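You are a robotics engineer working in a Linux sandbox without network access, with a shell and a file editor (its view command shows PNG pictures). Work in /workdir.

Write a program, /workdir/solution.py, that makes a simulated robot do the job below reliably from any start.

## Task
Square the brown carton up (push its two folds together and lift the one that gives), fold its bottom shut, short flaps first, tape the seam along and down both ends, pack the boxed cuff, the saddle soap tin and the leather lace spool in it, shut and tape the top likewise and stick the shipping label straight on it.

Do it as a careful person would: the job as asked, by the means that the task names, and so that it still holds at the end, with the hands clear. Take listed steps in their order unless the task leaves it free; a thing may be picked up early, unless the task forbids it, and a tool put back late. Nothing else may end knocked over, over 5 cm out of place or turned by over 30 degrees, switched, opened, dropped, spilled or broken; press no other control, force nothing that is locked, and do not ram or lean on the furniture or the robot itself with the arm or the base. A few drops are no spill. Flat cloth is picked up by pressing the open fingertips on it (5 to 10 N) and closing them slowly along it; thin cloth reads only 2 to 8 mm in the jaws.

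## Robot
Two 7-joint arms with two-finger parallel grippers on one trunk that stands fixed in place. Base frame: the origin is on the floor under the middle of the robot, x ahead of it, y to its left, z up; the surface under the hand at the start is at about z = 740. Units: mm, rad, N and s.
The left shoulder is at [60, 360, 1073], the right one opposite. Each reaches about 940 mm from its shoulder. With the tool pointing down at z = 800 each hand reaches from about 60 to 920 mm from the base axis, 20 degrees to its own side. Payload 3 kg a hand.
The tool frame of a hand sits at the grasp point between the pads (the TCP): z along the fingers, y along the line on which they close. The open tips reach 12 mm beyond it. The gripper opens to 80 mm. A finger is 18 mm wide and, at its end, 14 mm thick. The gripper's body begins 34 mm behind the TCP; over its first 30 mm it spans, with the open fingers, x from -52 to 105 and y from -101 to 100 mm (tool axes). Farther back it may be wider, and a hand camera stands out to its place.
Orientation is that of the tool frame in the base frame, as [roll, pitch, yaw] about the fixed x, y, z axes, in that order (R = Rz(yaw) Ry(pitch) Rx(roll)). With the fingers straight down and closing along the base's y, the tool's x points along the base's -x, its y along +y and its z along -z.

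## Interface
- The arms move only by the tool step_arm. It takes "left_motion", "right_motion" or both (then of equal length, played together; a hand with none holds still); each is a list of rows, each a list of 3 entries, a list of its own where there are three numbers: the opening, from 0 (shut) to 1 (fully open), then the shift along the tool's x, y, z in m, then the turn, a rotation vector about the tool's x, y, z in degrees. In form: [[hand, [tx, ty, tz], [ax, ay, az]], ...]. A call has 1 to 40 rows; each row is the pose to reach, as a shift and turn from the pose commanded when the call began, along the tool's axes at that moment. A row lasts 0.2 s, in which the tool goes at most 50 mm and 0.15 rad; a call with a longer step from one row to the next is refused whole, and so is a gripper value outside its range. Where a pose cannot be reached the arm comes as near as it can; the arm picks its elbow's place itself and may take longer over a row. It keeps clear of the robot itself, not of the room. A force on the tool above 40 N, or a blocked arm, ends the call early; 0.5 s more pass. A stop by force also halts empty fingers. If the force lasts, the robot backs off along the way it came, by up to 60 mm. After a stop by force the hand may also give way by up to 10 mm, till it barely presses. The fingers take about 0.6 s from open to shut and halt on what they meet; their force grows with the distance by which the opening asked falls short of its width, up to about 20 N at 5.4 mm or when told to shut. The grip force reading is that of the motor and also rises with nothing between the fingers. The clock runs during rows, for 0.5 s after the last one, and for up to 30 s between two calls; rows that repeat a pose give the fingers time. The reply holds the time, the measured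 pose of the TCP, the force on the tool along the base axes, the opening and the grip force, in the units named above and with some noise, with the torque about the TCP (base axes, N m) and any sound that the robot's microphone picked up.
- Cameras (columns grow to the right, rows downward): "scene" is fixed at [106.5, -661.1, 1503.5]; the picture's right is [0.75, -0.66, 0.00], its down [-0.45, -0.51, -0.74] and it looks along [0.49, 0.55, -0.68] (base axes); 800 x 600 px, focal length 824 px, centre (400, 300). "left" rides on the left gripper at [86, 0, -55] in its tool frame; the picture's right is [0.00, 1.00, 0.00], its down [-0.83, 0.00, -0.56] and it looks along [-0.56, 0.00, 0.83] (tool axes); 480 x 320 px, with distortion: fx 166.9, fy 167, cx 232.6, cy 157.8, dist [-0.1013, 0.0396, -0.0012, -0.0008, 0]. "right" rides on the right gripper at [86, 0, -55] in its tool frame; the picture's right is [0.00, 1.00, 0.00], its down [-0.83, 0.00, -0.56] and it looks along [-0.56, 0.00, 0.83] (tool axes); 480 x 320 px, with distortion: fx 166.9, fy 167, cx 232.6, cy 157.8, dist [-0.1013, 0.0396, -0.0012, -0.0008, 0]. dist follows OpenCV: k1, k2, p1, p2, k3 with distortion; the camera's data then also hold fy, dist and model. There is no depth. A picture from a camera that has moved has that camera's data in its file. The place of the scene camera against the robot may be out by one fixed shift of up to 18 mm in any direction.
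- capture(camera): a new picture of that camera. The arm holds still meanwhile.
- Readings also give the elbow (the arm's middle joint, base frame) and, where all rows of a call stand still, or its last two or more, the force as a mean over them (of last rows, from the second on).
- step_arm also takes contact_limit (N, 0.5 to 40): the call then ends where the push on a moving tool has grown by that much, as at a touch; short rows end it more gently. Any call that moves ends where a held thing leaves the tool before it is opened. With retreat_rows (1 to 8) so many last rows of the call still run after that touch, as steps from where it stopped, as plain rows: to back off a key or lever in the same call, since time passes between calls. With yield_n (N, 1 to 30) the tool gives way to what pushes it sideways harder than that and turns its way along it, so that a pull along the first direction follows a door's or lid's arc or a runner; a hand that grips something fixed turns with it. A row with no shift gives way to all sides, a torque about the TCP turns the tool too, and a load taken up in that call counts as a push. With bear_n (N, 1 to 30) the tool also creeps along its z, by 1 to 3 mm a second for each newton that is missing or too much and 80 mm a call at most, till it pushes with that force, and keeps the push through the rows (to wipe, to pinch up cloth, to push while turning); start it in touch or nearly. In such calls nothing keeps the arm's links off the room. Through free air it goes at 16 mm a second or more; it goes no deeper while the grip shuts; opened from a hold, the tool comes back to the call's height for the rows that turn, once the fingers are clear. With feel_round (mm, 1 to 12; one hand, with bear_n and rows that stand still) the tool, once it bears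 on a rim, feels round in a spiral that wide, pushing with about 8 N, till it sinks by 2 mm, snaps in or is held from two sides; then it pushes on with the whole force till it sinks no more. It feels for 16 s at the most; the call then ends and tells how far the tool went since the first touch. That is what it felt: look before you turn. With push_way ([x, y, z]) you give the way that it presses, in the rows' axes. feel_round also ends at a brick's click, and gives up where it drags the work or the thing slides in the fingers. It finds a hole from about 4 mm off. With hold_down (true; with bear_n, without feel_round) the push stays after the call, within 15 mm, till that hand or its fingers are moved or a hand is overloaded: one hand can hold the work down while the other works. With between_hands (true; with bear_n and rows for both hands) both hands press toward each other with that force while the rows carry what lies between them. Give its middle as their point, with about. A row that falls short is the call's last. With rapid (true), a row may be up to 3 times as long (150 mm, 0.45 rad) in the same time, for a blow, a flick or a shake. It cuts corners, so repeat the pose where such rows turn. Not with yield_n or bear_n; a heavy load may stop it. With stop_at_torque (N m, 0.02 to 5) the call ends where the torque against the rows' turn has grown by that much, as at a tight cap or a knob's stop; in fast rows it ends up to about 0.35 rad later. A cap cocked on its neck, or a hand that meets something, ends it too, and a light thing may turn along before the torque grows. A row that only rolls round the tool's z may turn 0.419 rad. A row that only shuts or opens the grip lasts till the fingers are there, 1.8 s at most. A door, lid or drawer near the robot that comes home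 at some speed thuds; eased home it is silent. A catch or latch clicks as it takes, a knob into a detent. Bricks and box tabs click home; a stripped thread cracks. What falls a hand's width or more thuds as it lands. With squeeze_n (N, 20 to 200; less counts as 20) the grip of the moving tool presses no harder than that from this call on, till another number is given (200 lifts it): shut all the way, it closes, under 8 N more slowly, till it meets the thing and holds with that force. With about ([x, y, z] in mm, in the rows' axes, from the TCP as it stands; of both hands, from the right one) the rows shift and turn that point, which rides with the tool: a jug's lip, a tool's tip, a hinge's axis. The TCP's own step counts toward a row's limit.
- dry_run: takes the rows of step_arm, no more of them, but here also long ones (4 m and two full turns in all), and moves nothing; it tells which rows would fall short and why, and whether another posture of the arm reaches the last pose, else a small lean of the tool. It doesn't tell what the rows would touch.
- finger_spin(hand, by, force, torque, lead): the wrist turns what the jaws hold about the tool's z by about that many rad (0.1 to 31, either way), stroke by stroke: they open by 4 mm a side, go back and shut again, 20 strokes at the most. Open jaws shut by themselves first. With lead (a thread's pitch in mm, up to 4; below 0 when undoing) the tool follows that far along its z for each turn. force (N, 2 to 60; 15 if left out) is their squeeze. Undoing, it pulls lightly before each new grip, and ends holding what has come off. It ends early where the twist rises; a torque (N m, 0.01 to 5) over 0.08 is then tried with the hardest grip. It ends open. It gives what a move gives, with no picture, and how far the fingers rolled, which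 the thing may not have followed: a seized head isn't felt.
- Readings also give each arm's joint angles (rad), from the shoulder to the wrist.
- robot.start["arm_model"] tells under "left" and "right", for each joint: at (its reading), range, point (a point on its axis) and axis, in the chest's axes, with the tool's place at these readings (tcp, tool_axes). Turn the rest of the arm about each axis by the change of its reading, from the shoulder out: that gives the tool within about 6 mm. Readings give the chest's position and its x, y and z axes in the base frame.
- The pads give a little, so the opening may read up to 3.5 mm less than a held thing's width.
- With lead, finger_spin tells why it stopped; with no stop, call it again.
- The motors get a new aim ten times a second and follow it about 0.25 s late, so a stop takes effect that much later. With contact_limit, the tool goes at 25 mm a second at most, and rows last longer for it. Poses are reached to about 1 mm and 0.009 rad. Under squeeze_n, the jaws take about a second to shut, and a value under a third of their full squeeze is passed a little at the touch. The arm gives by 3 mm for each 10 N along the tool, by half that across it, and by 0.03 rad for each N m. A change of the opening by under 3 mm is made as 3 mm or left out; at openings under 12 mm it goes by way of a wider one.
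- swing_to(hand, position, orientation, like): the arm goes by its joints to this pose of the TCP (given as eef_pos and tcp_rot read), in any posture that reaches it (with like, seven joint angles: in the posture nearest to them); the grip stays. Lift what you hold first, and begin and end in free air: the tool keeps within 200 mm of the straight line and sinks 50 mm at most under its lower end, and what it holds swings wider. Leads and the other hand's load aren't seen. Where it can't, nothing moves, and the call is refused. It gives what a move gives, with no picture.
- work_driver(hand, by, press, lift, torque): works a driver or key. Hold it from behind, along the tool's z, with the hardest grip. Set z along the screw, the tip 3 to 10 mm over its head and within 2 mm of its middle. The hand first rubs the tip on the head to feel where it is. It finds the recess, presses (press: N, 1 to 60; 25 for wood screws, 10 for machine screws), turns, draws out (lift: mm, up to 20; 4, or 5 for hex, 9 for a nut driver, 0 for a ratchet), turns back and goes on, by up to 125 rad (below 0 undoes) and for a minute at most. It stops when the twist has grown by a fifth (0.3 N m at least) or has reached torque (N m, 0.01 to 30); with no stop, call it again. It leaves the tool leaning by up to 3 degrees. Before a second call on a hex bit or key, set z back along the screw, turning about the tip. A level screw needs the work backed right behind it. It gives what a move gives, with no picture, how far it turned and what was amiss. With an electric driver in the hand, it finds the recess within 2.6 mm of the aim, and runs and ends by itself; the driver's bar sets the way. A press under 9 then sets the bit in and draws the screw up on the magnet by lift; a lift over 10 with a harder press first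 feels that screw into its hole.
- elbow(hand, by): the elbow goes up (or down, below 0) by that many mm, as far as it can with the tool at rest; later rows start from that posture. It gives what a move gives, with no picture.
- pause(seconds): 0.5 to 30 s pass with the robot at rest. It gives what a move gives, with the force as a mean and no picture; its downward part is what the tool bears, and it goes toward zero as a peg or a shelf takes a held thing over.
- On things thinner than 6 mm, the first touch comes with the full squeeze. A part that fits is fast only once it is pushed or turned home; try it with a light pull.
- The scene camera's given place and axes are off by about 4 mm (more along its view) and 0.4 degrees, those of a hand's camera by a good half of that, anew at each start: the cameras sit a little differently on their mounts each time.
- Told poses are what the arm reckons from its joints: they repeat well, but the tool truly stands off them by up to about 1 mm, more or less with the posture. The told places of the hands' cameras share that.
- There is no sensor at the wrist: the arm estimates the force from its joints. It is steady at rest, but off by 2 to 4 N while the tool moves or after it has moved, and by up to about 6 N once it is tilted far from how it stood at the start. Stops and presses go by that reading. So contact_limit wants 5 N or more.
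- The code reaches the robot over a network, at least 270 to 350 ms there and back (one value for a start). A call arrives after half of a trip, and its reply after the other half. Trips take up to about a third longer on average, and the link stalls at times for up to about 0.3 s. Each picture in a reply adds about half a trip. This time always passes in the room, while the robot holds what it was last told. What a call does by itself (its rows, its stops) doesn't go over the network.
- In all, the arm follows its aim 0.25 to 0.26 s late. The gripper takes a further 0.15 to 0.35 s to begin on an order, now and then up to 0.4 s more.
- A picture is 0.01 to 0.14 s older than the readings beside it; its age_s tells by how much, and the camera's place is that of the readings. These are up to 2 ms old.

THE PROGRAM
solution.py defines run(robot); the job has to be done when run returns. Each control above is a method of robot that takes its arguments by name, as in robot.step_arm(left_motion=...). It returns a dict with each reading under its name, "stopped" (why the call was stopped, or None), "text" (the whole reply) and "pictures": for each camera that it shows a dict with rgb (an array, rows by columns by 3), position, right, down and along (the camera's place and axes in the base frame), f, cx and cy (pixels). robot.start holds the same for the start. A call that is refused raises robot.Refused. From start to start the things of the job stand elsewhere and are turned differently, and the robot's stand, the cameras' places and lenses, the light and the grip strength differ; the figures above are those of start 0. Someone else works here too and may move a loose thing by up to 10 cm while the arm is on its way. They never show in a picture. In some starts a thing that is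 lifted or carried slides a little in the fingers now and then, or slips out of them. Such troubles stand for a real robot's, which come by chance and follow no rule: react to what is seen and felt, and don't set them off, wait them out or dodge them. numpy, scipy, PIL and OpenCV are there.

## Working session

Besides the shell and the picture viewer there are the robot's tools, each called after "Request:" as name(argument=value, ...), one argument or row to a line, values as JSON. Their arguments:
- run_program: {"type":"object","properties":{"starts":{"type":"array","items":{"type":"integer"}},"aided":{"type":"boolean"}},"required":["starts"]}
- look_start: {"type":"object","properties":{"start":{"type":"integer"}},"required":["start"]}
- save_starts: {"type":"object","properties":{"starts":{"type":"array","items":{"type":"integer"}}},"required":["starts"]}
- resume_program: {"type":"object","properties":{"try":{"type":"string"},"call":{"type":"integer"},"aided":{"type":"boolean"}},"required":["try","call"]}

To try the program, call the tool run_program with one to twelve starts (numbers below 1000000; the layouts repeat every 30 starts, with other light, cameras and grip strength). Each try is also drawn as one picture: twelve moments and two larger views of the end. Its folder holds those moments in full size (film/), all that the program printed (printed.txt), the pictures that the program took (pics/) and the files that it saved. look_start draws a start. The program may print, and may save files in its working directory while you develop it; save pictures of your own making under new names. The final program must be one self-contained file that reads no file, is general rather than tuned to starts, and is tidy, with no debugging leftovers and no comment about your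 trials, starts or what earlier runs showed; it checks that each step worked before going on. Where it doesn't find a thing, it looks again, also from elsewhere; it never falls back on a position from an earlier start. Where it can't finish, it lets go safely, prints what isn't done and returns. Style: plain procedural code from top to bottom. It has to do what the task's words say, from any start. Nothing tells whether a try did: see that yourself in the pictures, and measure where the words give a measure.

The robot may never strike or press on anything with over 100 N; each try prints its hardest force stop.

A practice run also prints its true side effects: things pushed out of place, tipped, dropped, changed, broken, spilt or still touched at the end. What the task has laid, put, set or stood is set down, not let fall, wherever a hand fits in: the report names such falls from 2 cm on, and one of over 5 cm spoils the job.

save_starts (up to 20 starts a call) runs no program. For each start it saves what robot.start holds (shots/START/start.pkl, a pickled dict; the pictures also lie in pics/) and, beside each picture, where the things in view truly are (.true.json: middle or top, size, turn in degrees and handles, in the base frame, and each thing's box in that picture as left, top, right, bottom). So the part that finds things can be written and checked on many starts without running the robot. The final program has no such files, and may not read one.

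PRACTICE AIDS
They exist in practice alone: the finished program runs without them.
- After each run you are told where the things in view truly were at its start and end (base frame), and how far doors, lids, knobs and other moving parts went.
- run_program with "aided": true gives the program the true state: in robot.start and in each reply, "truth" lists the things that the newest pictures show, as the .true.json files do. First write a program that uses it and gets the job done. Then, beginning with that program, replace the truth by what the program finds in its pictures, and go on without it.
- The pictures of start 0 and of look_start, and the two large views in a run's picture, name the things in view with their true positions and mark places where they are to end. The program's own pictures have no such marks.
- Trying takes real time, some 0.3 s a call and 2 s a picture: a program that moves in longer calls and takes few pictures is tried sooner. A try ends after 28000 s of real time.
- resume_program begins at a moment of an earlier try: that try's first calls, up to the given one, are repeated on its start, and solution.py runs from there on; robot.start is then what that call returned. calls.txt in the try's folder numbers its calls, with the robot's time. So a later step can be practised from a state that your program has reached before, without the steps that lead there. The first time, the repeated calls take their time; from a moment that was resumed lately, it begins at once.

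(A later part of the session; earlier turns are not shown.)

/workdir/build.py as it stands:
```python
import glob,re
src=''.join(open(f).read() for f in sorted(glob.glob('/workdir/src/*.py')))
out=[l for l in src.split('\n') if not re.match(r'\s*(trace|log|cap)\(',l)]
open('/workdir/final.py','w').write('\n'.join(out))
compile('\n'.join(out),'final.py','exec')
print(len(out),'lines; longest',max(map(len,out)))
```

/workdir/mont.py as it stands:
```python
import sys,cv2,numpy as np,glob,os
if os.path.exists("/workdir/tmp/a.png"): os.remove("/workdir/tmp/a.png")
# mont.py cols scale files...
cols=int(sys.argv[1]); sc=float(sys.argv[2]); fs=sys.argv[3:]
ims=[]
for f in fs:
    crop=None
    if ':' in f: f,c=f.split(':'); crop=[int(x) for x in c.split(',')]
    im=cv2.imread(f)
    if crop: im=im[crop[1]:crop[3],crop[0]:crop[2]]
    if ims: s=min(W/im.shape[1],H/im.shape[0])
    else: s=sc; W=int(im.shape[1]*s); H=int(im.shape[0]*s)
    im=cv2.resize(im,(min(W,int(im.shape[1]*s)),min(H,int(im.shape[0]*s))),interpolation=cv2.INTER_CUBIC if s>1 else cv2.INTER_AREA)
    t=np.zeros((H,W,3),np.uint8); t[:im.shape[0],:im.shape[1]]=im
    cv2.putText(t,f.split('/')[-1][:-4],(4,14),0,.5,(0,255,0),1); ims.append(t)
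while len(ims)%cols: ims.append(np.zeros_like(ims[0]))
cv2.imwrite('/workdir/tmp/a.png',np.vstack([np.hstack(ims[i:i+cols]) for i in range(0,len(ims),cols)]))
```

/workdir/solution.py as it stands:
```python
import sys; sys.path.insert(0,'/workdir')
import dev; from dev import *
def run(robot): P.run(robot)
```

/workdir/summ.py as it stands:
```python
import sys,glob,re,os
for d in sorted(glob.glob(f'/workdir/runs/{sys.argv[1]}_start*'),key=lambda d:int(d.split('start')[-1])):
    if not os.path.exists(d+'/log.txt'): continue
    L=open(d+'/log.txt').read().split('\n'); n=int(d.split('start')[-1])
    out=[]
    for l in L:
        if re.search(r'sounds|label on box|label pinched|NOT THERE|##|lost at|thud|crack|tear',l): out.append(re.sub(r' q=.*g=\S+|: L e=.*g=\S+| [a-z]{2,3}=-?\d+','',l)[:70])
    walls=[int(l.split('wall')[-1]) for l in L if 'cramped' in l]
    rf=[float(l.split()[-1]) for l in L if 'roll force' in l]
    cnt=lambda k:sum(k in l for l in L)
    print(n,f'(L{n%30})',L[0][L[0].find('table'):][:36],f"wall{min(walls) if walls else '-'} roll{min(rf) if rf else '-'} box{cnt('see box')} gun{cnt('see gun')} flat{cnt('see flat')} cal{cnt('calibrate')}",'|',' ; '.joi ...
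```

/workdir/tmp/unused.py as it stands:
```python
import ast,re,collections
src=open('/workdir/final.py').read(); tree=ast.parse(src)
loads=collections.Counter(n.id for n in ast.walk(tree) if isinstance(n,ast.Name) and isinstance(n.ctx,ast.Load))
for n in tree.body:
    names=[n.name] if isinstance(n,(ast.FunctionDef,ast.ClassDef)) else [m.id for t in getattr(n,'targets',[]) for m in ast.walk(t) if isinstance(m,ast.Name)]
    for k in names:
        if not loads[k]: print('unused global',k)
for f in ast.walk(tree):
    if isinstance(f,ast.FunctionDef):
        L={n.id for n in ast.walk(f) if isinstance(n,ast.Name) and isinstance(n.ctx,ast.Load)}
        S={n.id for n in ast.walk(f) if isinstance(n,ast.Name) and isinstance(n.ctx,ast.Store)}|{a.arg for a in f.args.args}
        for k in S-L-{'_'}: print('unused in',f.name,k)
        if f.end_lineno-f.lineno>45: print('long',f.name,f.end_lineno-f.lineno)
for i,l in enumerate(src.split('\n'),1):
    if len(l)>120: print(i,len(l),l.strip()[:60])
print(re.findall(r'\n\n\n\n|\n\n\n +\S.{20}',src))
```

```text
truly, at the end (base frame, mm): brown carton middle [471.0, -6.0, 792.0], turned 179.0 degrees; shipping label middle [471.0, 36.0, 845.0], turned -91.0 degrees; red tape gun middle [341.0, -426.0, 769.0], turned 86.0 degrees; label feeder middle [536.0, -415.0, 777.0], turned -90.0 degrees; brown carton back top flap middle [467.0, 110.0, 843.0], turned to 90.2 degrees (shut 90.0, open 0.0); brown carton back wall middle [468.0, 148.0, 792.0], turned to 92.5 degrees (shut 90.0, open 0.0); brown carton right top flap middle [401.0, 74.0, 837.0], turned to 92.7 degrees (shut 90.0, open 0.0); brown carton left top flap middle [538.0, 68.0, 838.0], turned to 91.4 degrees (shut 90.0, open 0.0); brown carton right wall middle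 [363.0, 73.0, 792.0], turned to 87.5 degrees (shut 90.0, open 0.0); brown carton front top flap middle [472.0, 32.0, 843.0], turned to 90.3 degrees (shut 90.0, open 0.0)
truly, parts that move: brown carton back top flap turns from 90 (shut) to 0 (open) degrees: 0 at the start, -67.3 to 90.4 on the way, 90.2 at the end; brown carton back wall turns from 90 (shut) to 0 (open) degrees: 178 at the start, 45 to 178 on the way, 92.5 at the end; brown carton front top flap turns from 90 (shut) to 0 (open) degrees: 0 at the start, -65.9 to 90.4 on the way, 90.3 at the end; brown carton left top flap turns from 90 (shut) to 0 (open) degrees: 0 at the start, -0.7 to 150.8 on the way, 91.4 at the end; brown carton left wall turns from 90 (shut) to 0 (open) degrees: 2 at the start, 2 to 135 on the way, 87.5 at the end; brown carton back bottom flap turns from 90 (shut) to 0 (open) degrees: 0 at the start, -0.2 to 90.4 on the way, 90 at the end; brown carton left bottom flap turns from 90 (shut) to 0 (open) degrees: 0 at the start, 0 to 150.9 on the way, 89.7 at the end; brown carton front bottom flap turns from 90 (shut) to 0 (open) degrees: 0 at the start, 0 to 90.4 on the way, 90 at the end
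The carton is packed, taped and labelled.

start 416: the program ran to its end; ended at 1548 s after 689 calls; force stops 1, the hardest at 40 N; side effects: none; picture: runs/127_start416/film.png
truly, at the start (base frame, mm): brown carton middle [500.0, 95.0, 742.0], turned -90.0 degrees; boxed cuff middle [588.0, 428.0, 758.0], turned -116.0 degrees; brown carton inside top [455.0, 95.0, 818.0], turned -90.0 degrees; saddle soap tin middle [660.0, 239.0, 753.0], turned -30.0 degrees; leather lace spool middle [465.0, 386.0, 758.0], turned 152.0 degrees; shipping label middle [610.0, -365.0, 815.0], turned -90.0 degrees; brown carton back bottom flap middle [411.0, -55.0, 751.0], turned to 0.0 degrees (shut 90.0, open 0.0); brown carton right bottom flap middle [415.0, -85.0, 744.0], turned to -0.0 degrees (shut 90.0, open 0.0); brown carton back wall middle [500.0, -55.0, 751.0], turned to 178.0 degrees (shut 90.0, open 0.0); brown carton right wall middle [500.0, -85.0, 744.0], turned to 2.0 degrees (shut 90.0, open 0.0); brown carton front bottom flap middle [411.0, 95.0, 742.0], turned to 0.0 degrees (shut 90.0, open 0.0); brown carton left bottom flap middle [415.0, 125.0, 748.0], turned to 0.0 degrees (shut 90.0, open 0.0); brown carton back top flap middle [589.0, -55.0, 751.0], turned to 0.0 degrees (shut 90.0, open 0.0); brown carton right top flap middle [585.0, -85.0, 744.0], turned to -0.0 degrees (shut 90.0, open 0.0); brown carton left wall middle [500.0, 125.0, 748.0], turned to 2.0 degrees (shut 90.0, open 0.0); brown carton front top flap middle [589.0, 95.0, 742.0], turned to 0.0 degrees (shut 90.0, open 0.0)
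truly, at the end (base frame, mm): brown carton middle [493.0, -5.0, 792.0], turned 179.0 degrees; shipping label middle [492.0, 37.0, 845.0], turned -91.0 degrees; red tape gun middle [440.0, -384.0, 769.0], turned 92.0 degrees; brown carton back top flap middle [488.0, 110.0, 843.0], turned to 90.2 degrees (shut 90.0, open 0.0); brown carton back wall middle [489.0, 148.0, 792.0], turned to 92.5 degrees (shut 90.0, open 0.0); label feeder middle [636.0, -365.0, 777.0], turned -90.0 degrees; brown carton right top flap middle [422.0, 74.0, 838.0], turned to 92.3 degrees (shut 90.0, open 0.0); brown carton right wall middle [384.0, 73.0, 792.0], turned to 87.5 degrees (shut 90.0, open 0.0); brown carton left top flap middle [560.0, 70.0, 838.0], turned to 91.3 degrees (shut 90.0, open 0.0); brown carton front top flap middle [494.0, 33.0, 843.0], turned to 90.3 degrees (shut 90.0, open 0.0)
truly, parts that move: brown carton back bottom flap turns from 90 (shut) to 0 (open) degrees: 0 at the start, -0.1 to 90.4 on the way, 90 at the end; brown carton right bottom flap turns from 90 (shut) to 0 (open) degrees: -0 at the start, -0 to 150.7 on the way, 89.7 at the end; brown carton back wall turns from 90 (shut) to 0 (open) degrees: 178 at the start, 45 to 178 on the way, 92.5 at the end; brown carton right wall turns from 90 (shut) to 0 (open) degrees: 2 at the start, 2 to 135 on the way, 87.5 at the end; brown carton front bottom flap turns from 90 (shut) to 0 (open) degrees: 0 at the start, 0 to 90.4 on the way, 90 at the end; brown carton left bottom flap turns from 90 (shut) to 0 (open) degrees: 0 at the start, 0 to 152.6 on the way, 89.7 at the end; brown carton back top flap turns from 90 (shut) to 0 (open) degrees: 0 at the start, -67.5 to 90.4 on the way, 90.2 at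 the end; brown carton right top flap turns from 90 (shut) to 0 (open) degrees: -0 at the start, -0 to 152.5 on the way, 92.3 at the end
[486] !! ['slide_gun:1234', 'take_gun:1315'] stopped in row 8 (right hand): the force on the tool passed its limit at 40 N (the reading []
[854] !! ['pick_up:864', 'take_for_packing:1465'] stopped in row 4 (left hand): the held thing left the tool; the commanded pose is now the  []
[967] !! ['set_down_inside:1491', 'pack_one:1533'] stopped in row 4 (left hand): the held thing left the tool; the commanded pose is now the  []
[1051] !! ['rise:259', 'find_box:723'] None ['d as far as the arm can: row 4 (row 4: the arm is stretched; short by 24.0 mm and 0.0 rad)']
[1222] !! ['carry_gun:1296', 'take_gun:1325'] stopped in row 9 (right hand): the held thing left the tool; the commanded pose is now the []
The carton is packed, taped and labelled.

start 417: the program ran to its end; ended at 1415 s after 613 calls; force stops 0; side effects: none; picture: runs/127_start417/film.png
truly, at the start (base frame, mm): brown carton middle [400.0, 45.0, 742.0], turned -90.0 degrees; boxed cuff middle [412.0, 352.0, 758.0], turned 87.0 degrees; brown carton inside top [355.0, 45.0, 818.0], turned -90.0 degrees; saddle soap tin middle [568.0, 170.0, 753.0], turned 15.0 degrees; leather lace spool middle [342.0, 216.0, 758.0], turned -81.0 degrees; shipping label middle [510.0, -415.0, 815.0], turned -90.0 degrees; carton leaflet middle [769.0, -65.0, 873.0], turned -90.0 degrees; brown carton left top flap middle [485.0, 75.0, 748.0], turned to 0.0 degrees (shut 90.0, open 0.0); label feeder middle [536.0, -415.0, 777.0], turned -90.0 degrees; brown carton left wall middle [400.0, 75.0, 748.0], turned to 2.0 degrees (shut 90.0, open 0.0); brown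 carton back top flap middle [489.0, -105.0, 751.0], turned to 0.0 degrees (shut 90.0, open 0.0); brown carton front top flap middle [489.0, 45.0, 742.0], turned to 0.0 degrees (shut 90.0, open 0.0); brown carton left bottom flap middle [315.0, 75.0, 748.0], turned to 0.0 degrees (shut 90.0, open 0.0); brown carton back wall middle [400.0, -105.0, 751.0], turned to 178.0 degrees (shut 90.0, open 0.0); card bundle middle [740.0, 375.0, 761.0], turned -90.0 degrees; brown carton front bottom flap middle [311.0, 45.0, 742.0], turned to 0.0 degrees (shut 90.0, open 0.0)
truly, at the end (base frame, mm): brown carton middle [471.0, -6.0, 792.0], turned 180.0 degrees; shipping label middle [470.0, 37.0, 845.0], turned -90.0 degrees; red tape gun middle [343.0, -428.0, 769.0], turned 86.0 degrees; label feeder middle [536.0, -415.0, 777.0], turned -90.0 degrees; brown carton back top flap middle [465.0, 110.0, 843.0], turned to 90.2 degrees (shut 90.0, open 0.0); brown carton back wall middle [465.0, 148.0, 792.0], turned to 92.5 degrees (shut 90.0, open 0.0); brown carton right top flap middle [399.0, 73.0, 837.0], turned to 93.0 degrees (shut 90.0, open 0.0); brown carton left top flap middle [536.0, 69.0, 839.0], turned to 90.0 degrees (shut 90.0, open 0.0); brown carton right wall middle [361.0, 71.0, 792.0], turned to 87.5 degrees (shut 90.0, open 0.0); brown carton front top flap middle [471.0, 32.0, 843.0], turned to 90.3 degrees (shut 90.0, open 0.0)
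truly, parts that move: brown carton left top flap turns from 90 (shut) to 0 (open) degrees: 0 at the start, -0.4 to 147.9 on the way, 90 at the end; brown carton left wall turns from 90 (shut) to 0 (open) degrees: 2 at the start, 2 to 135 on the way, 87.5 at the end; brown carton back top flap turns from 90 (shut) to 0 (open) degrees: 0 at the start, -67.5 to 90.4 on the way, 90.2 at the end; brown carton front top flap turns from 90 (shut) to 0 (open) degrees: 0 at the start, -67.3 to 90.4 on the way, 90.3 at the end; brown carton left bottom flap turns from 90 (shut) to 0 (open) degrees: 0 at the start, 0 to 153.4 on the way, 90 at the end; brown carton back wall turns from 90 (shut) to 0 (open) degrees: 178 at the start, 45 to 178 on the way, 92.5 at the end; brown carton front bottom flap turns from 90 (shut) to 0 (open) degrees: 0 at the start, 0 to 90.4 on the way, 90 at the end; brown carton back bottom flap turns from 90 (shut) to 0 (open) degrees: 0 at the start, -0.1 to 90.4 on the way, 90 at the end
The carton is packed, taped and labelled.

start 418: the program ran to its end; ended at 1514 s after 640 calls; force stops 1, the hardest at 40 N; side effects: none; picture: runs/127_start418/film.png
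truly, at the start (base frame, mm): brown carton middle [450.0, 45.0, 742.0], turned -90.0 degrees; boxed cuff middle [475.0, 363.0, 758.0], turned -153.0 degrees; brown carton inside top [405.0, 45.0, 818.0], turned -90.0 degrees; saddle soap tin middle [659.0, 119.0, 753.0], turned 36.0 degrees; leather lace spool middle [358.0, 241.0, 758.0], turned -103.0 degrees; shipping label middle [560.0, -415.0, 815.0], turned -90.0 degrees; brown carton back top flap middle [539.0, -105.0, 751.0], turned to 0.0 degrees (shut 90.0, open 0.0); brown carton right top flap middle [535.0, -135.0, 744.0], turned to -0.0 degrees (shut 90.0, open 0.0); carton leaflet middle [819.0, -65.0, 873.0], turned -90.0 degrees; brown carton back wall middle [450.0, -105.0, 751.0], turned to 178.0 degrees (shut 90.0, open 0.0); brown carton right wall middle [450.0, -135.0, 744.0], turned to 2.0 degrees (shut 90.0, open 0.0); brown carton front top flap middle [539.0, 45.0, 742.0], turned to 0.0 degrees (shut 90.0, open 0.0); brown carton left top flap middle [535.0, 75.0, 748.0], turned to 0.0 degrees (shut 90.0, open 0.0); brown carton back bottom flap middle [361.0, -105.0, 751.0], turned to 0.0 degrees (shut 90.0, open 0.0); brown carton right bottom flap middle [365.0, -135.0, 744.0], turned to -0.0 degrees (shut 90.0, open 0.0); label feeder middle [586.0, -415.0, 777.0], turned -90.0 degrees
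truly, at the end (base frame, mm): brown carton middle [496.0, -9.0, 792.0], turned -180.0 degrees; shipping label middle [494.0, 36.0, 845.0], turned -90.0 degrees; red tape gun middle [395.0, -426.0, 769.0], turned 86.0 degrees; label feeder middle [586.0, -415.0, 777.0], turned -90.0 degrees; brown carton back top flap middle [489.0, 107.0, 843.0], turned to 90.2 degrees (shut 90.0, open 0.0); brown carton back wall middle [489.0, 145.0, 792.0], turned to 92.5 degrees (shut 90.0, open 0.0); brown carton right top flap middle [424.0, 69.0, 837.0], turned to 93.2 degrees (shut 90.0, open 0.0); brown carton right wall middle [386.0, 68.0, 792.0], turned to 87.5 degrees (shut 90.0, open 0.0); brown carton left top flap middle [561.0, 67.0, 839.0], turned to 90.9 degrees (shut 90.0, open 0.0); brown carton front top flap middle [496.0, 29.0, 843.0], turned to 90.3 degrees (shut 90.0, open 0.0)
truly, parts that move: brown carton back top flap turns from 90 (shut) to 0 (open) degrees: 0 at the start, -67.3 to 90.4 on the way, 90.2 at the end; brown carton right top flap turns from 90 (shut) to 0 (open) degrees: -0 at the start, -1.4 to 153.6 on the way, 93.2 at the end; brown carton back wall turns from 90 (shut) to 0 (open) degrees: 178 at the start, 45 to 178 on the way, 92.5 at the end; brown carton right wall turns from 90 (shut) to 0 (open) degrees: 2 at the start, 2 to 135 on the way, 87.5 at the end; brown carton front top flap turns from 90 (shut) to 0 (open) degrees: 0 at the start, -66.8 to 90.4 on the way, 90.3 at the end; brown carton left top flap turns from 90 (shut) to 0 (open) degrees: 0 at the start, -0.4 to 149.9 on the way, 90.9 at the end; brown carton back bottom flap turns from 90 (shut) to 0 (open) degrees: 0 at the start, 0 to 90.4 on the way, 90 at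 the end; brown carton right bottom flap turns from 90 (shut) to 0 (open) degrees: -0 at the start, -0.1 to 150.4 on the way, 89.7 at the end
[30] !! ['gold_rim:611', 'find_goods:648'] None ['ed as far as the arm can: row 9 (row 9: the arm is stretched; short by 5.0 mm and 0.0 rad)']
[251] !! ['open_flat:981', 'square_up:998'] stopped in row 20 (left hand): the force on the tool passed its limit at 40 N (the reading []
[1064] !! ['rise:259', 'find_box:723'] None ['d as far as the arm can: row 4 (row 4: the arm is stretched; short by 20.0 mm and 0.0 rad)']
The carton is packed, taped and labelled.

start 419: the program ran to its end; ended at 1393 s after 620 calls; force stops 0; side effects: none; picture: runs/127_start419/film.png
truly, at the start (base frame, mm): brown carton middle [477.0, 81.0, 742.0], turned -113.0 degrees; boxed cuff middle [348.0, 400.0, 758.0], turned 110.0 degrees; brown carton inside top [436.0, 98.0, 818.0], turned -113.0 degrees; saddle soap tin middle [421.0, 268.0, 753.0], turned -173.0 degrees; leather lace spool middle [505.0, 453.0, 758.0], turned 137.0 degrees; shipping label middle [515.0, -401.0, 815.0], turned -86.0 degrees; carton leaflet middle [759.0, -17.0, 873.0], turned -84.0 degrees; brown carton back top flap middle [500.0, -92.0, 751.0], turned to 0.0 degrees (shut 90.0, open 0.0); brown carton front top flap middle [559.0, 46.0, 742.0], turned to 0.0 degrees (shut 90.0, open 0.0); brown carton left top flap middle [567.0, 75.0, 748.0], turned to 0.0 degrees (shut 90.0, open 0.0); card bundle middle [740.0, 425.0, 761.0], turned -90.0 degrees; brown carton back wall middle [418.0, -57.0, 751.0], turned to 178.0 degrees (shut 90.0, open 0.0); brown carton left wall middle [489.0, 109.0, 748.0], turned to 2.0 degrees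 (shut 90.0, open 0.0); brown carton back bottom flap middle [336.0, -22.0, 751.0], turned to 0.0 degrees (shut 90.0, open 0.0); brown carton left bottom flap middle [411.0, 142.0, 748.0], turned to 0.0 degrees (shut 90.0, open 0.0); brown carton front bottom flap middle [395.0, 116.0, 742.0], turned to 0.0 degrees (shut 90.0, open 0.0)
truly, at the end (base frame, mm): brown carton middle [454.0, -5.0, 792.0], turned -180.0 degrees; shipping label middle [452.0, 37.0, 845.0], turned -90.0 degrees; red tape gun middle [367.0, -329.0, 769.0], turned 84.0 degrees; label feeder middle [540.0, -400.0, 777.0], turned -86.0 degrees; brown carton back top flap middle [448.0, 110.0, 843.0], turned to 90.3 degrees (shut 90.0, open 0.0); brown carton back wall middle [447.0, 148.0, 792.0], turned to 92.5 degrees (shut 90.0, open 0.0); brown carton right top flap middle [382.0, 73.0, 836.0], turned to 94.5 degrees (shut 90.0, open 0.0); brown carton left top flap middle [519.0, 70.0, 838.0], turned to 91.5 degrees (shut 90.0, open 0.0); brown carton front top flap middle [454.0, 33.0, 843.0], turned to 90.3 degrees (shut 90.0, open 0.0); brown carton right wall middle [344.0, 71.0, 792.0], turned to 87.5 degrees (shut 90.0, open 0.0)
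truly, parts that move: brown carton back top flap turns from 90 (shut) to 0 (open) degrees: 0 at the start, -66.8 to 90.4 on the way, 90.3 at the end; brown carton front top flap turns from 90 (shut) to 0 (open) degrees: 0 at the start, -67.5 to 90.4 on the way, 90.3 at the end; brown carton left top flap turns from 90 (shut) to 0 (open) degrees: 0 at the start, 0 to 151 on the way, 91.5 at the end; brown carton back wall turns from 90 (shut) to 0 (open) degrees: 178 at the start, 45 to 178 on the way, 92.5 at the end; brown carton left wall turns from 90 (shut) to 0 (open) degrees: 2 at the start, 2 to 135 on the way, 87.5 at the end; brown carton back bottom flap turns from 90 (shut) to 0 (open) degrees: 0 at the start, -0.4 to 90.4 on the way, 90 at the end; brown carton left bottom flap turns from 90 (shut) to 0 (open) degrees: 0 at the start, 0 to 153.4 on the way, 90 at the end; brown carton front bottom flap turns from 90 (shut) to 0 (open) degrees: 0 at the start, 0 to 90.4 on the way, 90 at the end
The carton is packed, taped and labelled.

start 420: the program ran to its end; ended at 1409 s after 616 calls; force stops 0; side effects: none; picture: runs/127_start420/film.png
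truly, at the start (base frame, mm): boxed cuff middle [449.0, 259.0, 758.0], turned 8.0 degrees; brown carton inside top [523.0, 39.0, 818.0], turned -95.0 degrees; saddle soap tin middle [625.0, 366.0, 753.0], turned -76.0 degrees; leather lace spool middle [577.0, 274.0, 758.0], turned -180.0 degrees; shipping label middle [578.0, -450.0, 815.0], turned -109.0 degrees; brown carton back wall middle [553.0, -114.0, 751.0], turned to 178.0 degrees (shut 90.0, open 0.0); brown carton back bottom flap middle [465.0, -106.0, 751.0], turned to 0.0 degrees (shut 90.0, open 0.0); brown carton back top flap middle [642.0, -122.0, 751.0], turned to 0.0 degrees (shut 90.0, open 0.0); red tape gun middle [433.0, -389.0, 769.0], turned 93.0 degrees; brown carton front bottom flap middle [479.0, 44.0, 742.0], turned to 0.0 degrees (shut 90.0, open 0.0); brown carton left wall middle [570.0, 65.0, 748.0], turned to 2.0 degrees (shut 90.0, open 0.0); brown carton front top flap middle [656.0, 27.0, 742.0], turned to 0.0 degrees (shut 90.0, open 0.0); brown carton left bottom flap middle [485.0, 73.0, 748.0], turned to 0.0 degrees (shut 90.0, open 0.0); brown carton left top flap middle [655.0, 57.0, 748.0], turned to 0.0 degrees (shut 90.0, open 0.0); carton leaflet middle [846.0, -61.0, 873.0], turned -95.0 degrees; label feeder middle [603.0, -458.0, 777.0], turned -109.0 degrees
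truly, at the end (base frame, mm): brown carton middle [492.0, -3.0, 792.0], turned 179.0 degrees; shipping label middle [490.0, 41.0, 845.0], turned -91.0 degrees; red tape gun middle [428.0, -387.0, 769.0], turned 92.0 degrees; brown carton back top flap middle [487.0, 112.0, 843.0], turned to 90.2 degrees (shut 90.0, open 0.0); label feeder middle [603.0, -458.0, 777.0], turned -109.0 degrees; brown carton back wall middle [488.0, 151.0, 792.0], turned to 92.5 degrees (shut 90.0, open 0.0); brown carton right top flap middle [421.0, 76.0, 838.0], turned to 92.0 degrees (shut 90.0, open 0.0); brown carton right wall middle [383.0, 76.0, 792.0], turned to 87.5 degrees (shut 90.0, open 0.0); brown carton left top flap middle [558.0, 71.0, 839.0], turned to 90.8 degrees (shut 90.0, open 0.0); brown carton front top flap middle [492.0, 35.0, 843.0], turned to 90.3 degrees (shut 90.0, open 0.0)
truly, parts that move: brown carton back wall turns from 90 (shut) to 0 (open) degrees: 178 at the start, 45 to 178 on the way, 92.5 at the end; brown carton back bottom flap turns from 90 (shut) to 0 (open) degrees: 0 at the start, -0.1 to 90.4 on the way, 90 at the end; brown carton back top flap turns from 90 (shut) to 0 (open) degrees: 0 at the start, -67.3 to 90.4 on the way, 90.2 at the end; brown carton front bottom flap turns from 90 (shut) to 0 (open) degrees: 0 at the start, 0 to 90.4 on the way, 90 at the end; brown carton left wall turns from 90 (shut) to 0 (open) degrees: 2 at the start, 2 to 135 on the way, 87.5 at the end; brown carton front top flap turns from 90 (shut) to 0 (open) degrees: 0 at the start, -66.8 to 90.4 on the way, 90.3 at the end; brown carton left bottom flap turns from 90 (shut) to 0 (open) degrees: 0 at the start, 0 to 153.6 on the way, 90 at the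 end; brown carton left top flap turns from 90 (shut) to 0 (open) degrees: 0 at the start, -1.2 to 149.8 on the way, 90.8 at the end
[969] !! ['rise:259', 'find_box:723'] None ['d as far as the arm can: row 4 (row 4: the arm is stretched; short by 23.0 mm and 0.0 rad)']
The carton is packed, taped and labelled.

start 421: the program ran to its end; ended at 1413 s after 629 calls; force stops 0; side effects: none; picture: runs/127_start421/film.png
truly, at the start (base frame, mm): boxed cuff middle [368.0, 339.0, 758.0], turned 144.0 degrees; brown carton inside top [423.0, 141.0, 818.0], turned -116.0 degrees; saddle soap tin middle [610.0, 279.0, 753.0], turned -47.0 degrees; leather lace spool middle [496.0, 427.0, 758.0], turned 37.0 degrees; shipping label middle [515.0, -341.0, 815.0], turned -81.0 degrees; brown carton back wall middle [399.0, -14.0, 751.0], turned to 178.0 degrees (shut 90.0, open 0.0); brown carton back top flap middle [479.0, -52.0, 751.0], turned to 0.0 degrees (shut 90.0, open 0.0); brown carton left bottom flap middle [400.0, 185.0, 748.0], turned to 0.0 degrees (shut 90.0, open 0.0); brown carton back bottom flap middle [319.0, 25.0, 751.0], turned to 0.0 degrees (shut 90.0, open 0.0); brown carton left wall middle [476.0, 149.0, 748.0], turned to 2.0 degrees (shut 90.0, open 0.0); brown carton front bottom flap middle [383.0, 160.0, 742.0], turned to 0.0 degrees (shut 90.0, open 0.0); brown carton left top flap middle [553.0, 112.0, 748.0], turned to 0.0 degrees (shut 90.0, open 0.0); brown carton front top flap middle [544.0, 83.0, 742.0], turned to 0.0 degrees (shut 90.0, open 0.0); red tape gun middle [380.0, -329.0, 769.0], turned 93.0 degrees; label feeder middle [541.0, -337.0, 777.0], turned -81.0 degrees; card bundle middle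 [790.0, 475.0, 761.0], turned -90.0 degrees
truly, at the end (base frame, mm): brown carton middle [495.0, 39.0, 792.0], turned -180.0 degrees; shipping label middle [497.0, 81.0, 845.0], turned -89.0 degrees; red tape gun middle [383.0, -324.0, 769.0], turned 92.0 degrees; brown carton back top flap middle [489.0, 154.0, 843.0], turned to 90.2 degrees (shut 90.0, open 0.0); label feeder middle [541.0, -337.0, 777.0], turned -81.0 degrees; brown carton back wall middle [489.0, 193.0, 792.0], turned to 92.5 degrees (shut 90.0, open 0.0); brown carton right top flap middle [423.0, 117.0, 837.0], turned to 92.7 degrees (shut 90.0, open 0.0); brown carton left top flap middle [560.0, 114.0, 839.0], turned to 90.4 degrees (shut 90.0, open 0.0); brown carton right wall middle [385.0, 116.0, 792.0], turned to 87.5 degrees (shut 90.0, open 0.0); brown carton front top flap middle [495.0, 77.0, 843.0], turned to 90.3 degrees (shut 90.0, open 0.0)
truly, parts that move: brown carton back wall turns from 90 (shut) to 0 (open) degrees: 178 at the start, 45 to 178 on the way, 92.5 at the end; brown carton back top flap turns from 90 (shut) to 0 (open) degrees: 0 at the start, -66.9 to 90.4 on the way, 90.2 at the end; brown carton left bottom flap turns from 90 (shut) to 0 (open) degrees: 0 at the start, 0 to 151.7 on the way, 89.7 at the end; brown carton back bottom flap turns from 90 (shut) to 0 (open) degrees: 0 at the start, -0.5 to 90.3 on the way, 90 at the end; brown carton left wall turns from 90 (shut) to 0 (open) degrees: 2 at the start, 2 to 135 on the way, 87.5 at the end; brown carton front bottom flap turns from 90 (shut) to 0 (open) degrees: 0 at the start, 0 to 90.4 on the way, 90 at the end; brown carton left top flap turns from 90 (shut) to 0 (open) degrees: 0 at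 the start, -0.5 to 149.1 on the way, 90.4 at the end; brown carton front top flap turns from 90 (shut) to 0 (open) degrees: 0 at the start, -66.7 to 90.4 on the way, 90.3 at the end
The carton is packed, taped and labelled.

start 422: the program ran to its end; ended at 1405 s after 616 calls; force stops 0; side effects: none; picture: runs/127_start422/film.png
truly, at the start (base frame, mm): brown carton middle [400.0, 95.0, 742.0], turned -90.0 degrees; boxed cuff middle [301.0, 322.0, 758.0], turned -55.0 degrees; brown carton inside top [355.0, 95.0, 818.0], turned -90.0 degrees; saddle soap tin middle [420.0, 424.0, 753.0], turned -19.0 degrees; leather lace spool middle [418.0, 336.0, 758.0], turned -49.0 degrees; shipping label middle [510.0, -365.0, 815.0], turned -90.0 degrees; carton leaflet middle [769.0, -15.0, 873.0], turned -90.0 degrees; card bundle middle [740.0, 425.0, 761.0], turned -90.0 degrees; brown carton back top flap middle [489.0, -55.0, 751.0], turned to 0.0 degrees (shut 90.0, open 0.0); brown carton front top flap middle [489.0, 95.0, 742.0], turned to 0.0 degrees (shut 90.0, open 0.0); brown carton left top flap middle [485.0, 125.0, 748.0], turned to 0.0 degrees (shut 90.0, open 0.0); brown carton back wall middle [400.0, -55.0, 751.0], turned to 178.0 degrees (shut 90.0, open 0.0); brown carton left wall middle [400.0, 125.0, 748.0], turned to 2.0 degrees (shut 90.0, open 0.0); brown carton back bottom flap middle [311.0, -55.0, 751.0], turned to 0.0 degrees (shut 90.0, open 0.0); brown carton left bottom flap middle [315.0, 125.0, 748.0], turned to 0.0 degrees (shut 90.0, open 0.0); brown carton front bottom flap middle [311.0, 95.0, 742.0], turned to 0.0 degrees (shut 90.0, open 0.0)
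truly, at the end (base frame, mm): brown carton middle [470.0, -2.0, 792.0], turned 180.0 degrees; shipping label middle [469.0, 43.0, 845.0], turned -90.0 degrees; red tape gun middle [341.0, -377.0, 769.0], turned 90.0 degrees; label feeder middle [534.0, -365.0, 777.0], turned -90.0 degrees; brown carton back top flap middle [465.0, 113.0, 843.0], turned to 90.2 degrees (shut 90.0, open 0.0); brown carton back wall middle [465.0, 151.0, 792.0], turned to 92.5 degrees (shut 90.0, open 0.0); brown carton right top flap middle [399.0, 77.0, 837.0], turned to 92.6 degrees (shut 90.0, open 0.0); brown carton left top flap middle [536.0, 73.0, 838.0], turned to 92.2 degrees (shut 90.0, open 0.0); brown carton right wall middle [361.0, 75.0, 792.0], turned to 87.5 degrees (shut 90.0, open 0.0); brown carton front top flap middle [471.0, 36.0, 843.0], turned to 90.3 degrees (shut 90.0, open 0.0)
truly, parts that move: brown carton back top flap turns from 90 (shut) to 0 (open) degrees: 0 at the start, -66.8 to 90.4 on the way, 90.2 at the end; brown carton front top flap turns from 90 (shut) to 0 (open) degrees: 0 at the start, -66.5 to 90.4 on the way, 90.3 at the end; brown carton left top flap turns from 90 (shut) to 0 (open) degrees: 0 at the start, -1.3 to 152.1 on the way, 92.2 at the end; brown carton back wall turns from 90 (shut) to 0 (open) degrees: 178 at the start, 45 to 178 on the way, 92.5 at the end; brown carton left wall turns from 90 (shut) to 0 (open) degrees: 2 at the start, 2 to 135 on the way, 87.5 at the end; brown carton back bottom flap turns from 90 (shut) to 0 (open) degrees: 0 at the start, -0.1 to 90.4 on the way, 90 at the end; brown carton left bottom flap turns from 90 (shut) to 0 (open) degrees: 0 at the start, 0 to 152.9 on the way, 89.8 at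 the end; brown carton front bottom flap turns from 90 (shut) to 0 (open) degrees: 0 at the start, 0 to 90.4 on the way, 90 at the end
The carton is packed, taped and labelled.

start 429: the program ran to its end; ended at 1450 s after 651 calls; force stops 0; side effects: none; picture: runs/127_start429/film.png
truly, at the start (base frame, mm): brown carton middle [410.0, 139.0, 742.0], turned -87.0 degrees; boxed cuff middle [351.0, 421.0, 758.0], turned 178.0 degrees; brown carton inside top [366.0, 137.0, 818.0], turned -87.0 degrees; saddle soap tin middle [606.0, 291.0, 753.0], turned 74.0 degrees; leather lace spool middle [383.0, 312.0, 758.0], turned 78.0 degrees; shipping label middle [545.0, -349.0, 815.0], turned -94.0 degrees; brown carton back top flap middle [506.0, -6.0, 751.0], turned to 0.0 degrees (shut 90.0, open 0.0); brown carton back wall middle [417.0, -11.0, 751.0], turned to 178.0 degrees (shut 90.0, open 0.0); carton leaflet middle [712.0, 2.0, 873.0], turned -88.0 degrees; brown carton back bottom flap middle [329.0, -15.0, 751.0], turned to 0.0 degrees (shut 90.0, open 0.0); brown carton front top flap middle [499.0, 143.0, 742.0], turned to 0.0 degrees (shut 90.0, open 0.0); brown carton left top flap middle [494.0, 173.0, 748.0], turned to 0.0 degrees (shut 90.0, open 0.0); brown carton left wall middle [409.0, 169.0, 748.0], turned to 2.0 degrees (shut 90.0, open 0.0); red tape gun middle [388.0, -314.0, 769.0], turned 83.0 degrees; card bundle middle [790.0, 425.0, 761.0], turned -90.0 degrees; brown carton front bottom flap middle [322.0, 135.0, 742.0], turned to 0.0 degrees (shut 90.0, open 0.0)
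truly, at the end (base frame, mm): brown carton middle [435.0, 0.0, 792.0], turned 180.0 degrees; shipping label middle [434.0, 43.0, 845.0], turned -90.0 degrees; red tape gun middle [389.0, -307.0, 769.0], turned 83.0 degrees; label feeder middle [571.0, -351.0, 777.0], turned -94.0 degrees; brown carton back top flap middle [429.0, 116.0, 843.0], turned to 90.2 degrees (shut 90.0, open 0.0); brown carton back wall middle [429.0, 154.0, 792.0], turned to 92.5 degrees (shut 90.0, open 0.0); brown carton right top flap middle [363.0, 79.0, 837.0], turned to 92.6 degrees (shut 90.0, open 0.0); brown carton left top flap middle [501.0, 75.0, 838.0], turned to 91.4 degrees (shut 90.0, open 0.0); brown carton front top flap middle [435.0, 38.0, 843.0], turned to 90.3 degrees (shut 90.0, open 0.0); brown carton right wall middle [325.0, 77.0, 792.0], turned to 87.5 degrees (shut 90.0, open 0.0)
truly, parts that move: brown carton back top flap turns from 90 (shut) to 0 (open) degrees: 0 at the start, -67.2 to 90.4 on the way, 90.2 at the end; brown carton back wall turns from 90 (shut) to 0 (open) degrees: 178 at the start, 45 to 178 on the way, 92.5 at the end; brown carton back bottom flap turns from 90 (shut) to 0 (open) degrees: 0 at the start, 0 to 90.4 on the way, 90 at the end; brown carton front top flap turns from 90 (shut) to 0 (open) degrees: 0 at the start, -66.6 to 90.4 on the way, 90.3 at the end; brown carton left top flap turns from 90 (shut) to 0 (open) degrees: 0 at the start, -1.5 to 150.7 on the way, 91.4 at the end; brown carton left wall turns from 90 (shut) to 0 (open) degrees: 2 at the start, 2 to 135 on the way, 87.5 at the end; brown carton front bottom flap turns from 90 (shut) to 0 (open) degrees: 0 at the start, 0 to 90.4 on the way, 90 at the end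; brown carton left bottom flap turns from 90 (shut) to 0 (open) degrees: 0 at the start, 0 to 154.3 on the way, 90.6 at the end
The carton is packed, taped and labelled.
```

```bash
cd /workdir; python summ.py 127 | cut -c1-330; grep -h "elbow out" runs/127_*/log.txt | awk '{print $4,$6,$7}' | sort | uniq -c | sort -rn | head; grep -h -E "awkward" runs/127_*/log.txt; echo; awk -F'[][]' '$2>440 && $2<530' runs/127_start416/log.txt | cut -c1-150; echo; awk -F'[][]' '$2>225 && $2<380' runs/127_start418/log.txt | cut -c1-150; python mont.py 4 1.5 $(for d in runs/127_start*; do f=$(ls $d/v*check_label.png | tail -1); echo -n "$f:130,30,340,220 "; done)
```

```text
412 (L22) table 212 612 leaflet [666.  -8. 740 wall392 roll6.9 box25 gun10 flat4 cal2 | [128] see boxed cuff [514. 279.] 102.6 err [-3.2 -1.4] -0.4 NOT THERE ; [668] sounds missing set() bare 0 ; [1316] sounds missing set() bare 0 ; [1349] label pinched roll -35 gap 0.4  ; [1430] label on box [  5. -35.] -1.6 0.84
413 (L23) table 264 662 leaflet [709.  42. 740 wall- roll8.3 box23 gun10 flat4 cal2 | [667] sounds missing set() bare 0 ; [1323] sounds missing set() bare 0 ; [1355] label pinched roll 15 gap 0.2  ; [1438] label on box [  6. -31.] 0.4 0.8
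414 (L24) table 214 608 leaflet [666. -12. 740 wall354 roll8.9 box23 gun10 flat4 cal2 | [633] sounds missing set() bare 0 ; [1284] sounds missing set() bare 0 ; [1317] label pinched roll -35 gap 0.4  ; [1406] label on box [ 12. -30.] -0.9 0.95
415 (L25) table 218 564 leaflet [670. -56. 740 wall261 roll10.5 box23 gun10 flat4 cal2 | [625] sounds missing set() bare 0 ; [1267] sounds missing set() bare 0 ; [1299] label pinched roll -35 gap 0.4  ; [1382] label on box [  2. -37.] -0.7 0.9
416 (L26) table 314 616 leaflet [770.  -4. 740 wall395 roll9.9 box25 gun16 flat4 cal2 | [657] sounds missing set() bare 0 ; [1307] held thud ; [1426] sounds missing set() bare 0 ; [1460] label pinched roll -25 gap 0.4  ; [1540] label on box [  4. -36.] -1.0 0.82
417 (L27) table 214 566 leaflet [666. -54. 740 wall271 roll9.1 box23 gun10 flat4 cal2 | [634] sounds missing set() bare 0 ; [1290] sounds missing set() bare 0 ; [1323] label pinched roll -35 gap 0.3  ; [1408] label on box [  2. -36.] -0.6 0.92
418 (L28) table 266 564 leaflet [720. -56. 740 wall458 roll9.4 box24 gun10 flat5 cal2 | [712] sounds missing set() bare 0 ; [1384] sounds missing set() bare 0 ; [1419] label pinched roll -25 gap 0.3  ; [1505] label on box [  4. -34.] 0.0 0.84
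419 (L29) table 214 614 leaflet [655.  -6. 740 wall331 roll7.7 box23 gun10 flat4 cal2 | [627] sounds missing set() bare 0 ; [1274] sounds missing set() bare 0 ; [1307] label pinched roll -35 gap 0.3  ; [1387] label on box [  3. -37.] -0.0 0.85
420 (L0) table 314 560 leaflet [746. -60. 740 wall460 roll7.0 box23 gun10 flat4 cal2 | [33] see flat [555. -45.] -95.4 err [-6.  -5.8] -0.4 ##  ; [189] see flat [491.  69.] -90.2 err [-1.3 -7.8] -0.2 ##  ; [628] sounds missing set() bare 0 ; [1286] sounds missing set() bare 0 ; [1318] label pinched roll 25 gap 0.3  ; [1402] labe
421 (L1) table 270 664 leaflet [736.  44. 740 wall- roll9.8 box23 gun10 flat5 cal2 | [654] sounds missing set() bare 0 ; [1293] sounds missing set() bare 0 ; [1326] label pinched roll -35 gap 0.3  ; [1407] label on box [  5. -35.] 0.2 0.83
422 (L2) table 216 612 leaflet [666.  -8. 740 wall315 roll8.5 box23 gun10 flat4 cal2 | [635] sounds missing set() bare 0 ; [1283] sounds missing set() bare 0 ; [1316] label pinched roll -35 gap 0.5  ; [1398] label on box [  0. -34.] 0.1 0.87
429 (L9) table 268 612 leaflet [613.  -8. 740 wall372 roll7.3 box23 gun10 flat4 cal2 | [644] sounds missing set() bare 0 ; [1336] sounds missing set() bare 0 ; [1365] label pinched roll 25 gap 0.5  ; [1443] label on box [  3. -36.] 0.3 0.88

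[471] top [0.72 0.38]
[471] box 0 [0.71 0.28]
[471] see box [486.  70.] 0.0 err [ 0.2 -0.7] 0.0 bbf=48 btf=0 bw=93 fbf=46 lbf=93 lw=87 rbf=92 rtf=-0 rw=87
[471] handy [ 427. -423.  740.] 102.05321941453214 from [ 457. -423.  740.]
[478] see gun [ 455. -419.] 90.0 err [-2.1  2. ] -0.0 
[484] roll force 10.8
[486] !! ['slide_gun:1234', 'take_gun:1315'] stopped in row 8 (right hand): the force on the tool passed its limit at 40 N (the reading []
[491] see gun [ 438. -426.] 99.8 err [-3.1  0.8] -0.2 
[497] roll force 10.2
[502] see gun [ 430. -424.] 101.8 err [-3.3  1.2] 0.8 
[508] see gun [ 433. -426.] 101.3 err [-0.5 -1.4] 0.3 
[516] droop true -0.6 x 52.0 ff 24.8 out 0.1 seen [-0.4  0.6]
[518] droop true -0.4 x 51.7 ff 24.8 out 0.2 seen [0.3 2.2]

[251] !! ['open_flat:981', 'square_up:998'] stopped in row 20 (left hand): the force on the tool passed its limit at 40 N (the reading []
[269] top [0.5  0.89]
[269] box 1 [0.45 0.85]
[269] see box [492.  35.] -89.9 btf=0 bw=173 fbf=0 ftf=0 lbf=0 ltf=0 lw=7
[274] see flat [492.  36.] -90.1 err [-0.2 -4.8] -0.1 
[302] open: L e=[1, 7, 0] F=[-2, 12, -4] g=48.0 R e=[0, -2, 7] F=[-2, -10, 12] g=41.9 
[344] top [0.85 0.59]
[344] box 0 [0.85 0.44]
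[344] see box [494. 116.] -90.1 err [0.7 3.2] 0.1 bbf=0 btf=0 bw=88 ftf=0 lbf=0 ltf=0 lw=92 rtf=0 rw=92
[352] top [0.88 0.24]
[352] box 0 [0.89 0.28]
[352] see box [494. 116.] -90.0 bbf=0 btf=0 bw=88 lbf=0 ltf=0 lw=92
```

View /workdir/tmp/a.png

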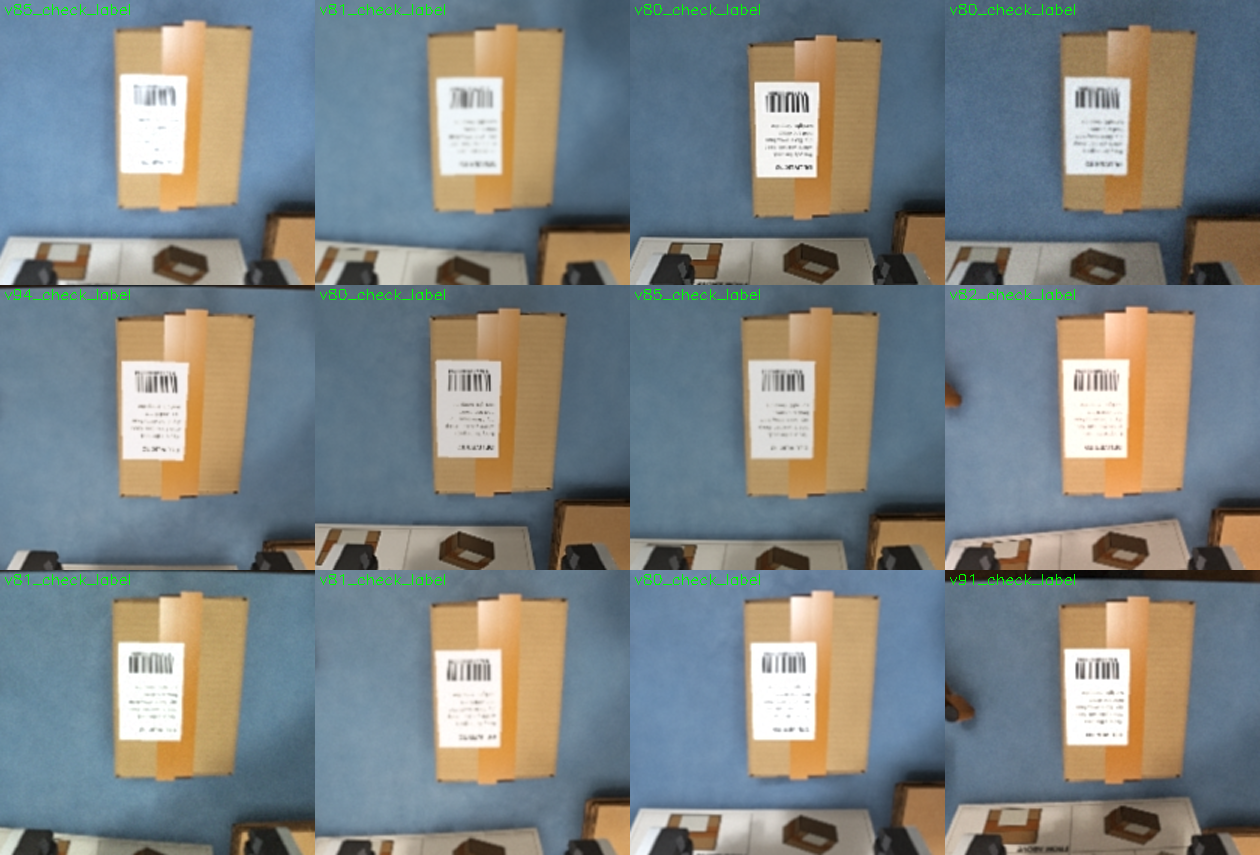

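```bash
cd /workdir; python build.py; python tmp/unused.py; cp final.py solution.py; cp final.py tmp/final_128.py; cp -r src tmp/src_128; grep -n -E "log\(|trace\(|cap\(|open\(|truth" solution.py | head
```

```text
1691 lines; longest 120
long tape_seam 69
[]
271:    if np.linalg.norm(place(hand) - p) > 3 or np.trace(facing(hand).T @ R) < 2.999:
375:    red, green, blue = np.log(cv2.GaussianBlur(np.float32(picture["rgb"]), (0, 0), 0.5) + 6).transpose(2, 0, 1)
695:    red, green, blue = np.log(cv2.GaussianBlur(np.float32(rgb), (0, 0), 0.7) + 6).transpose(2, 0, 1)
846:        if np.linalg.norm(p - place("left")) > 160 or np.trace(facing("left").T @ R) < 2.5:
```

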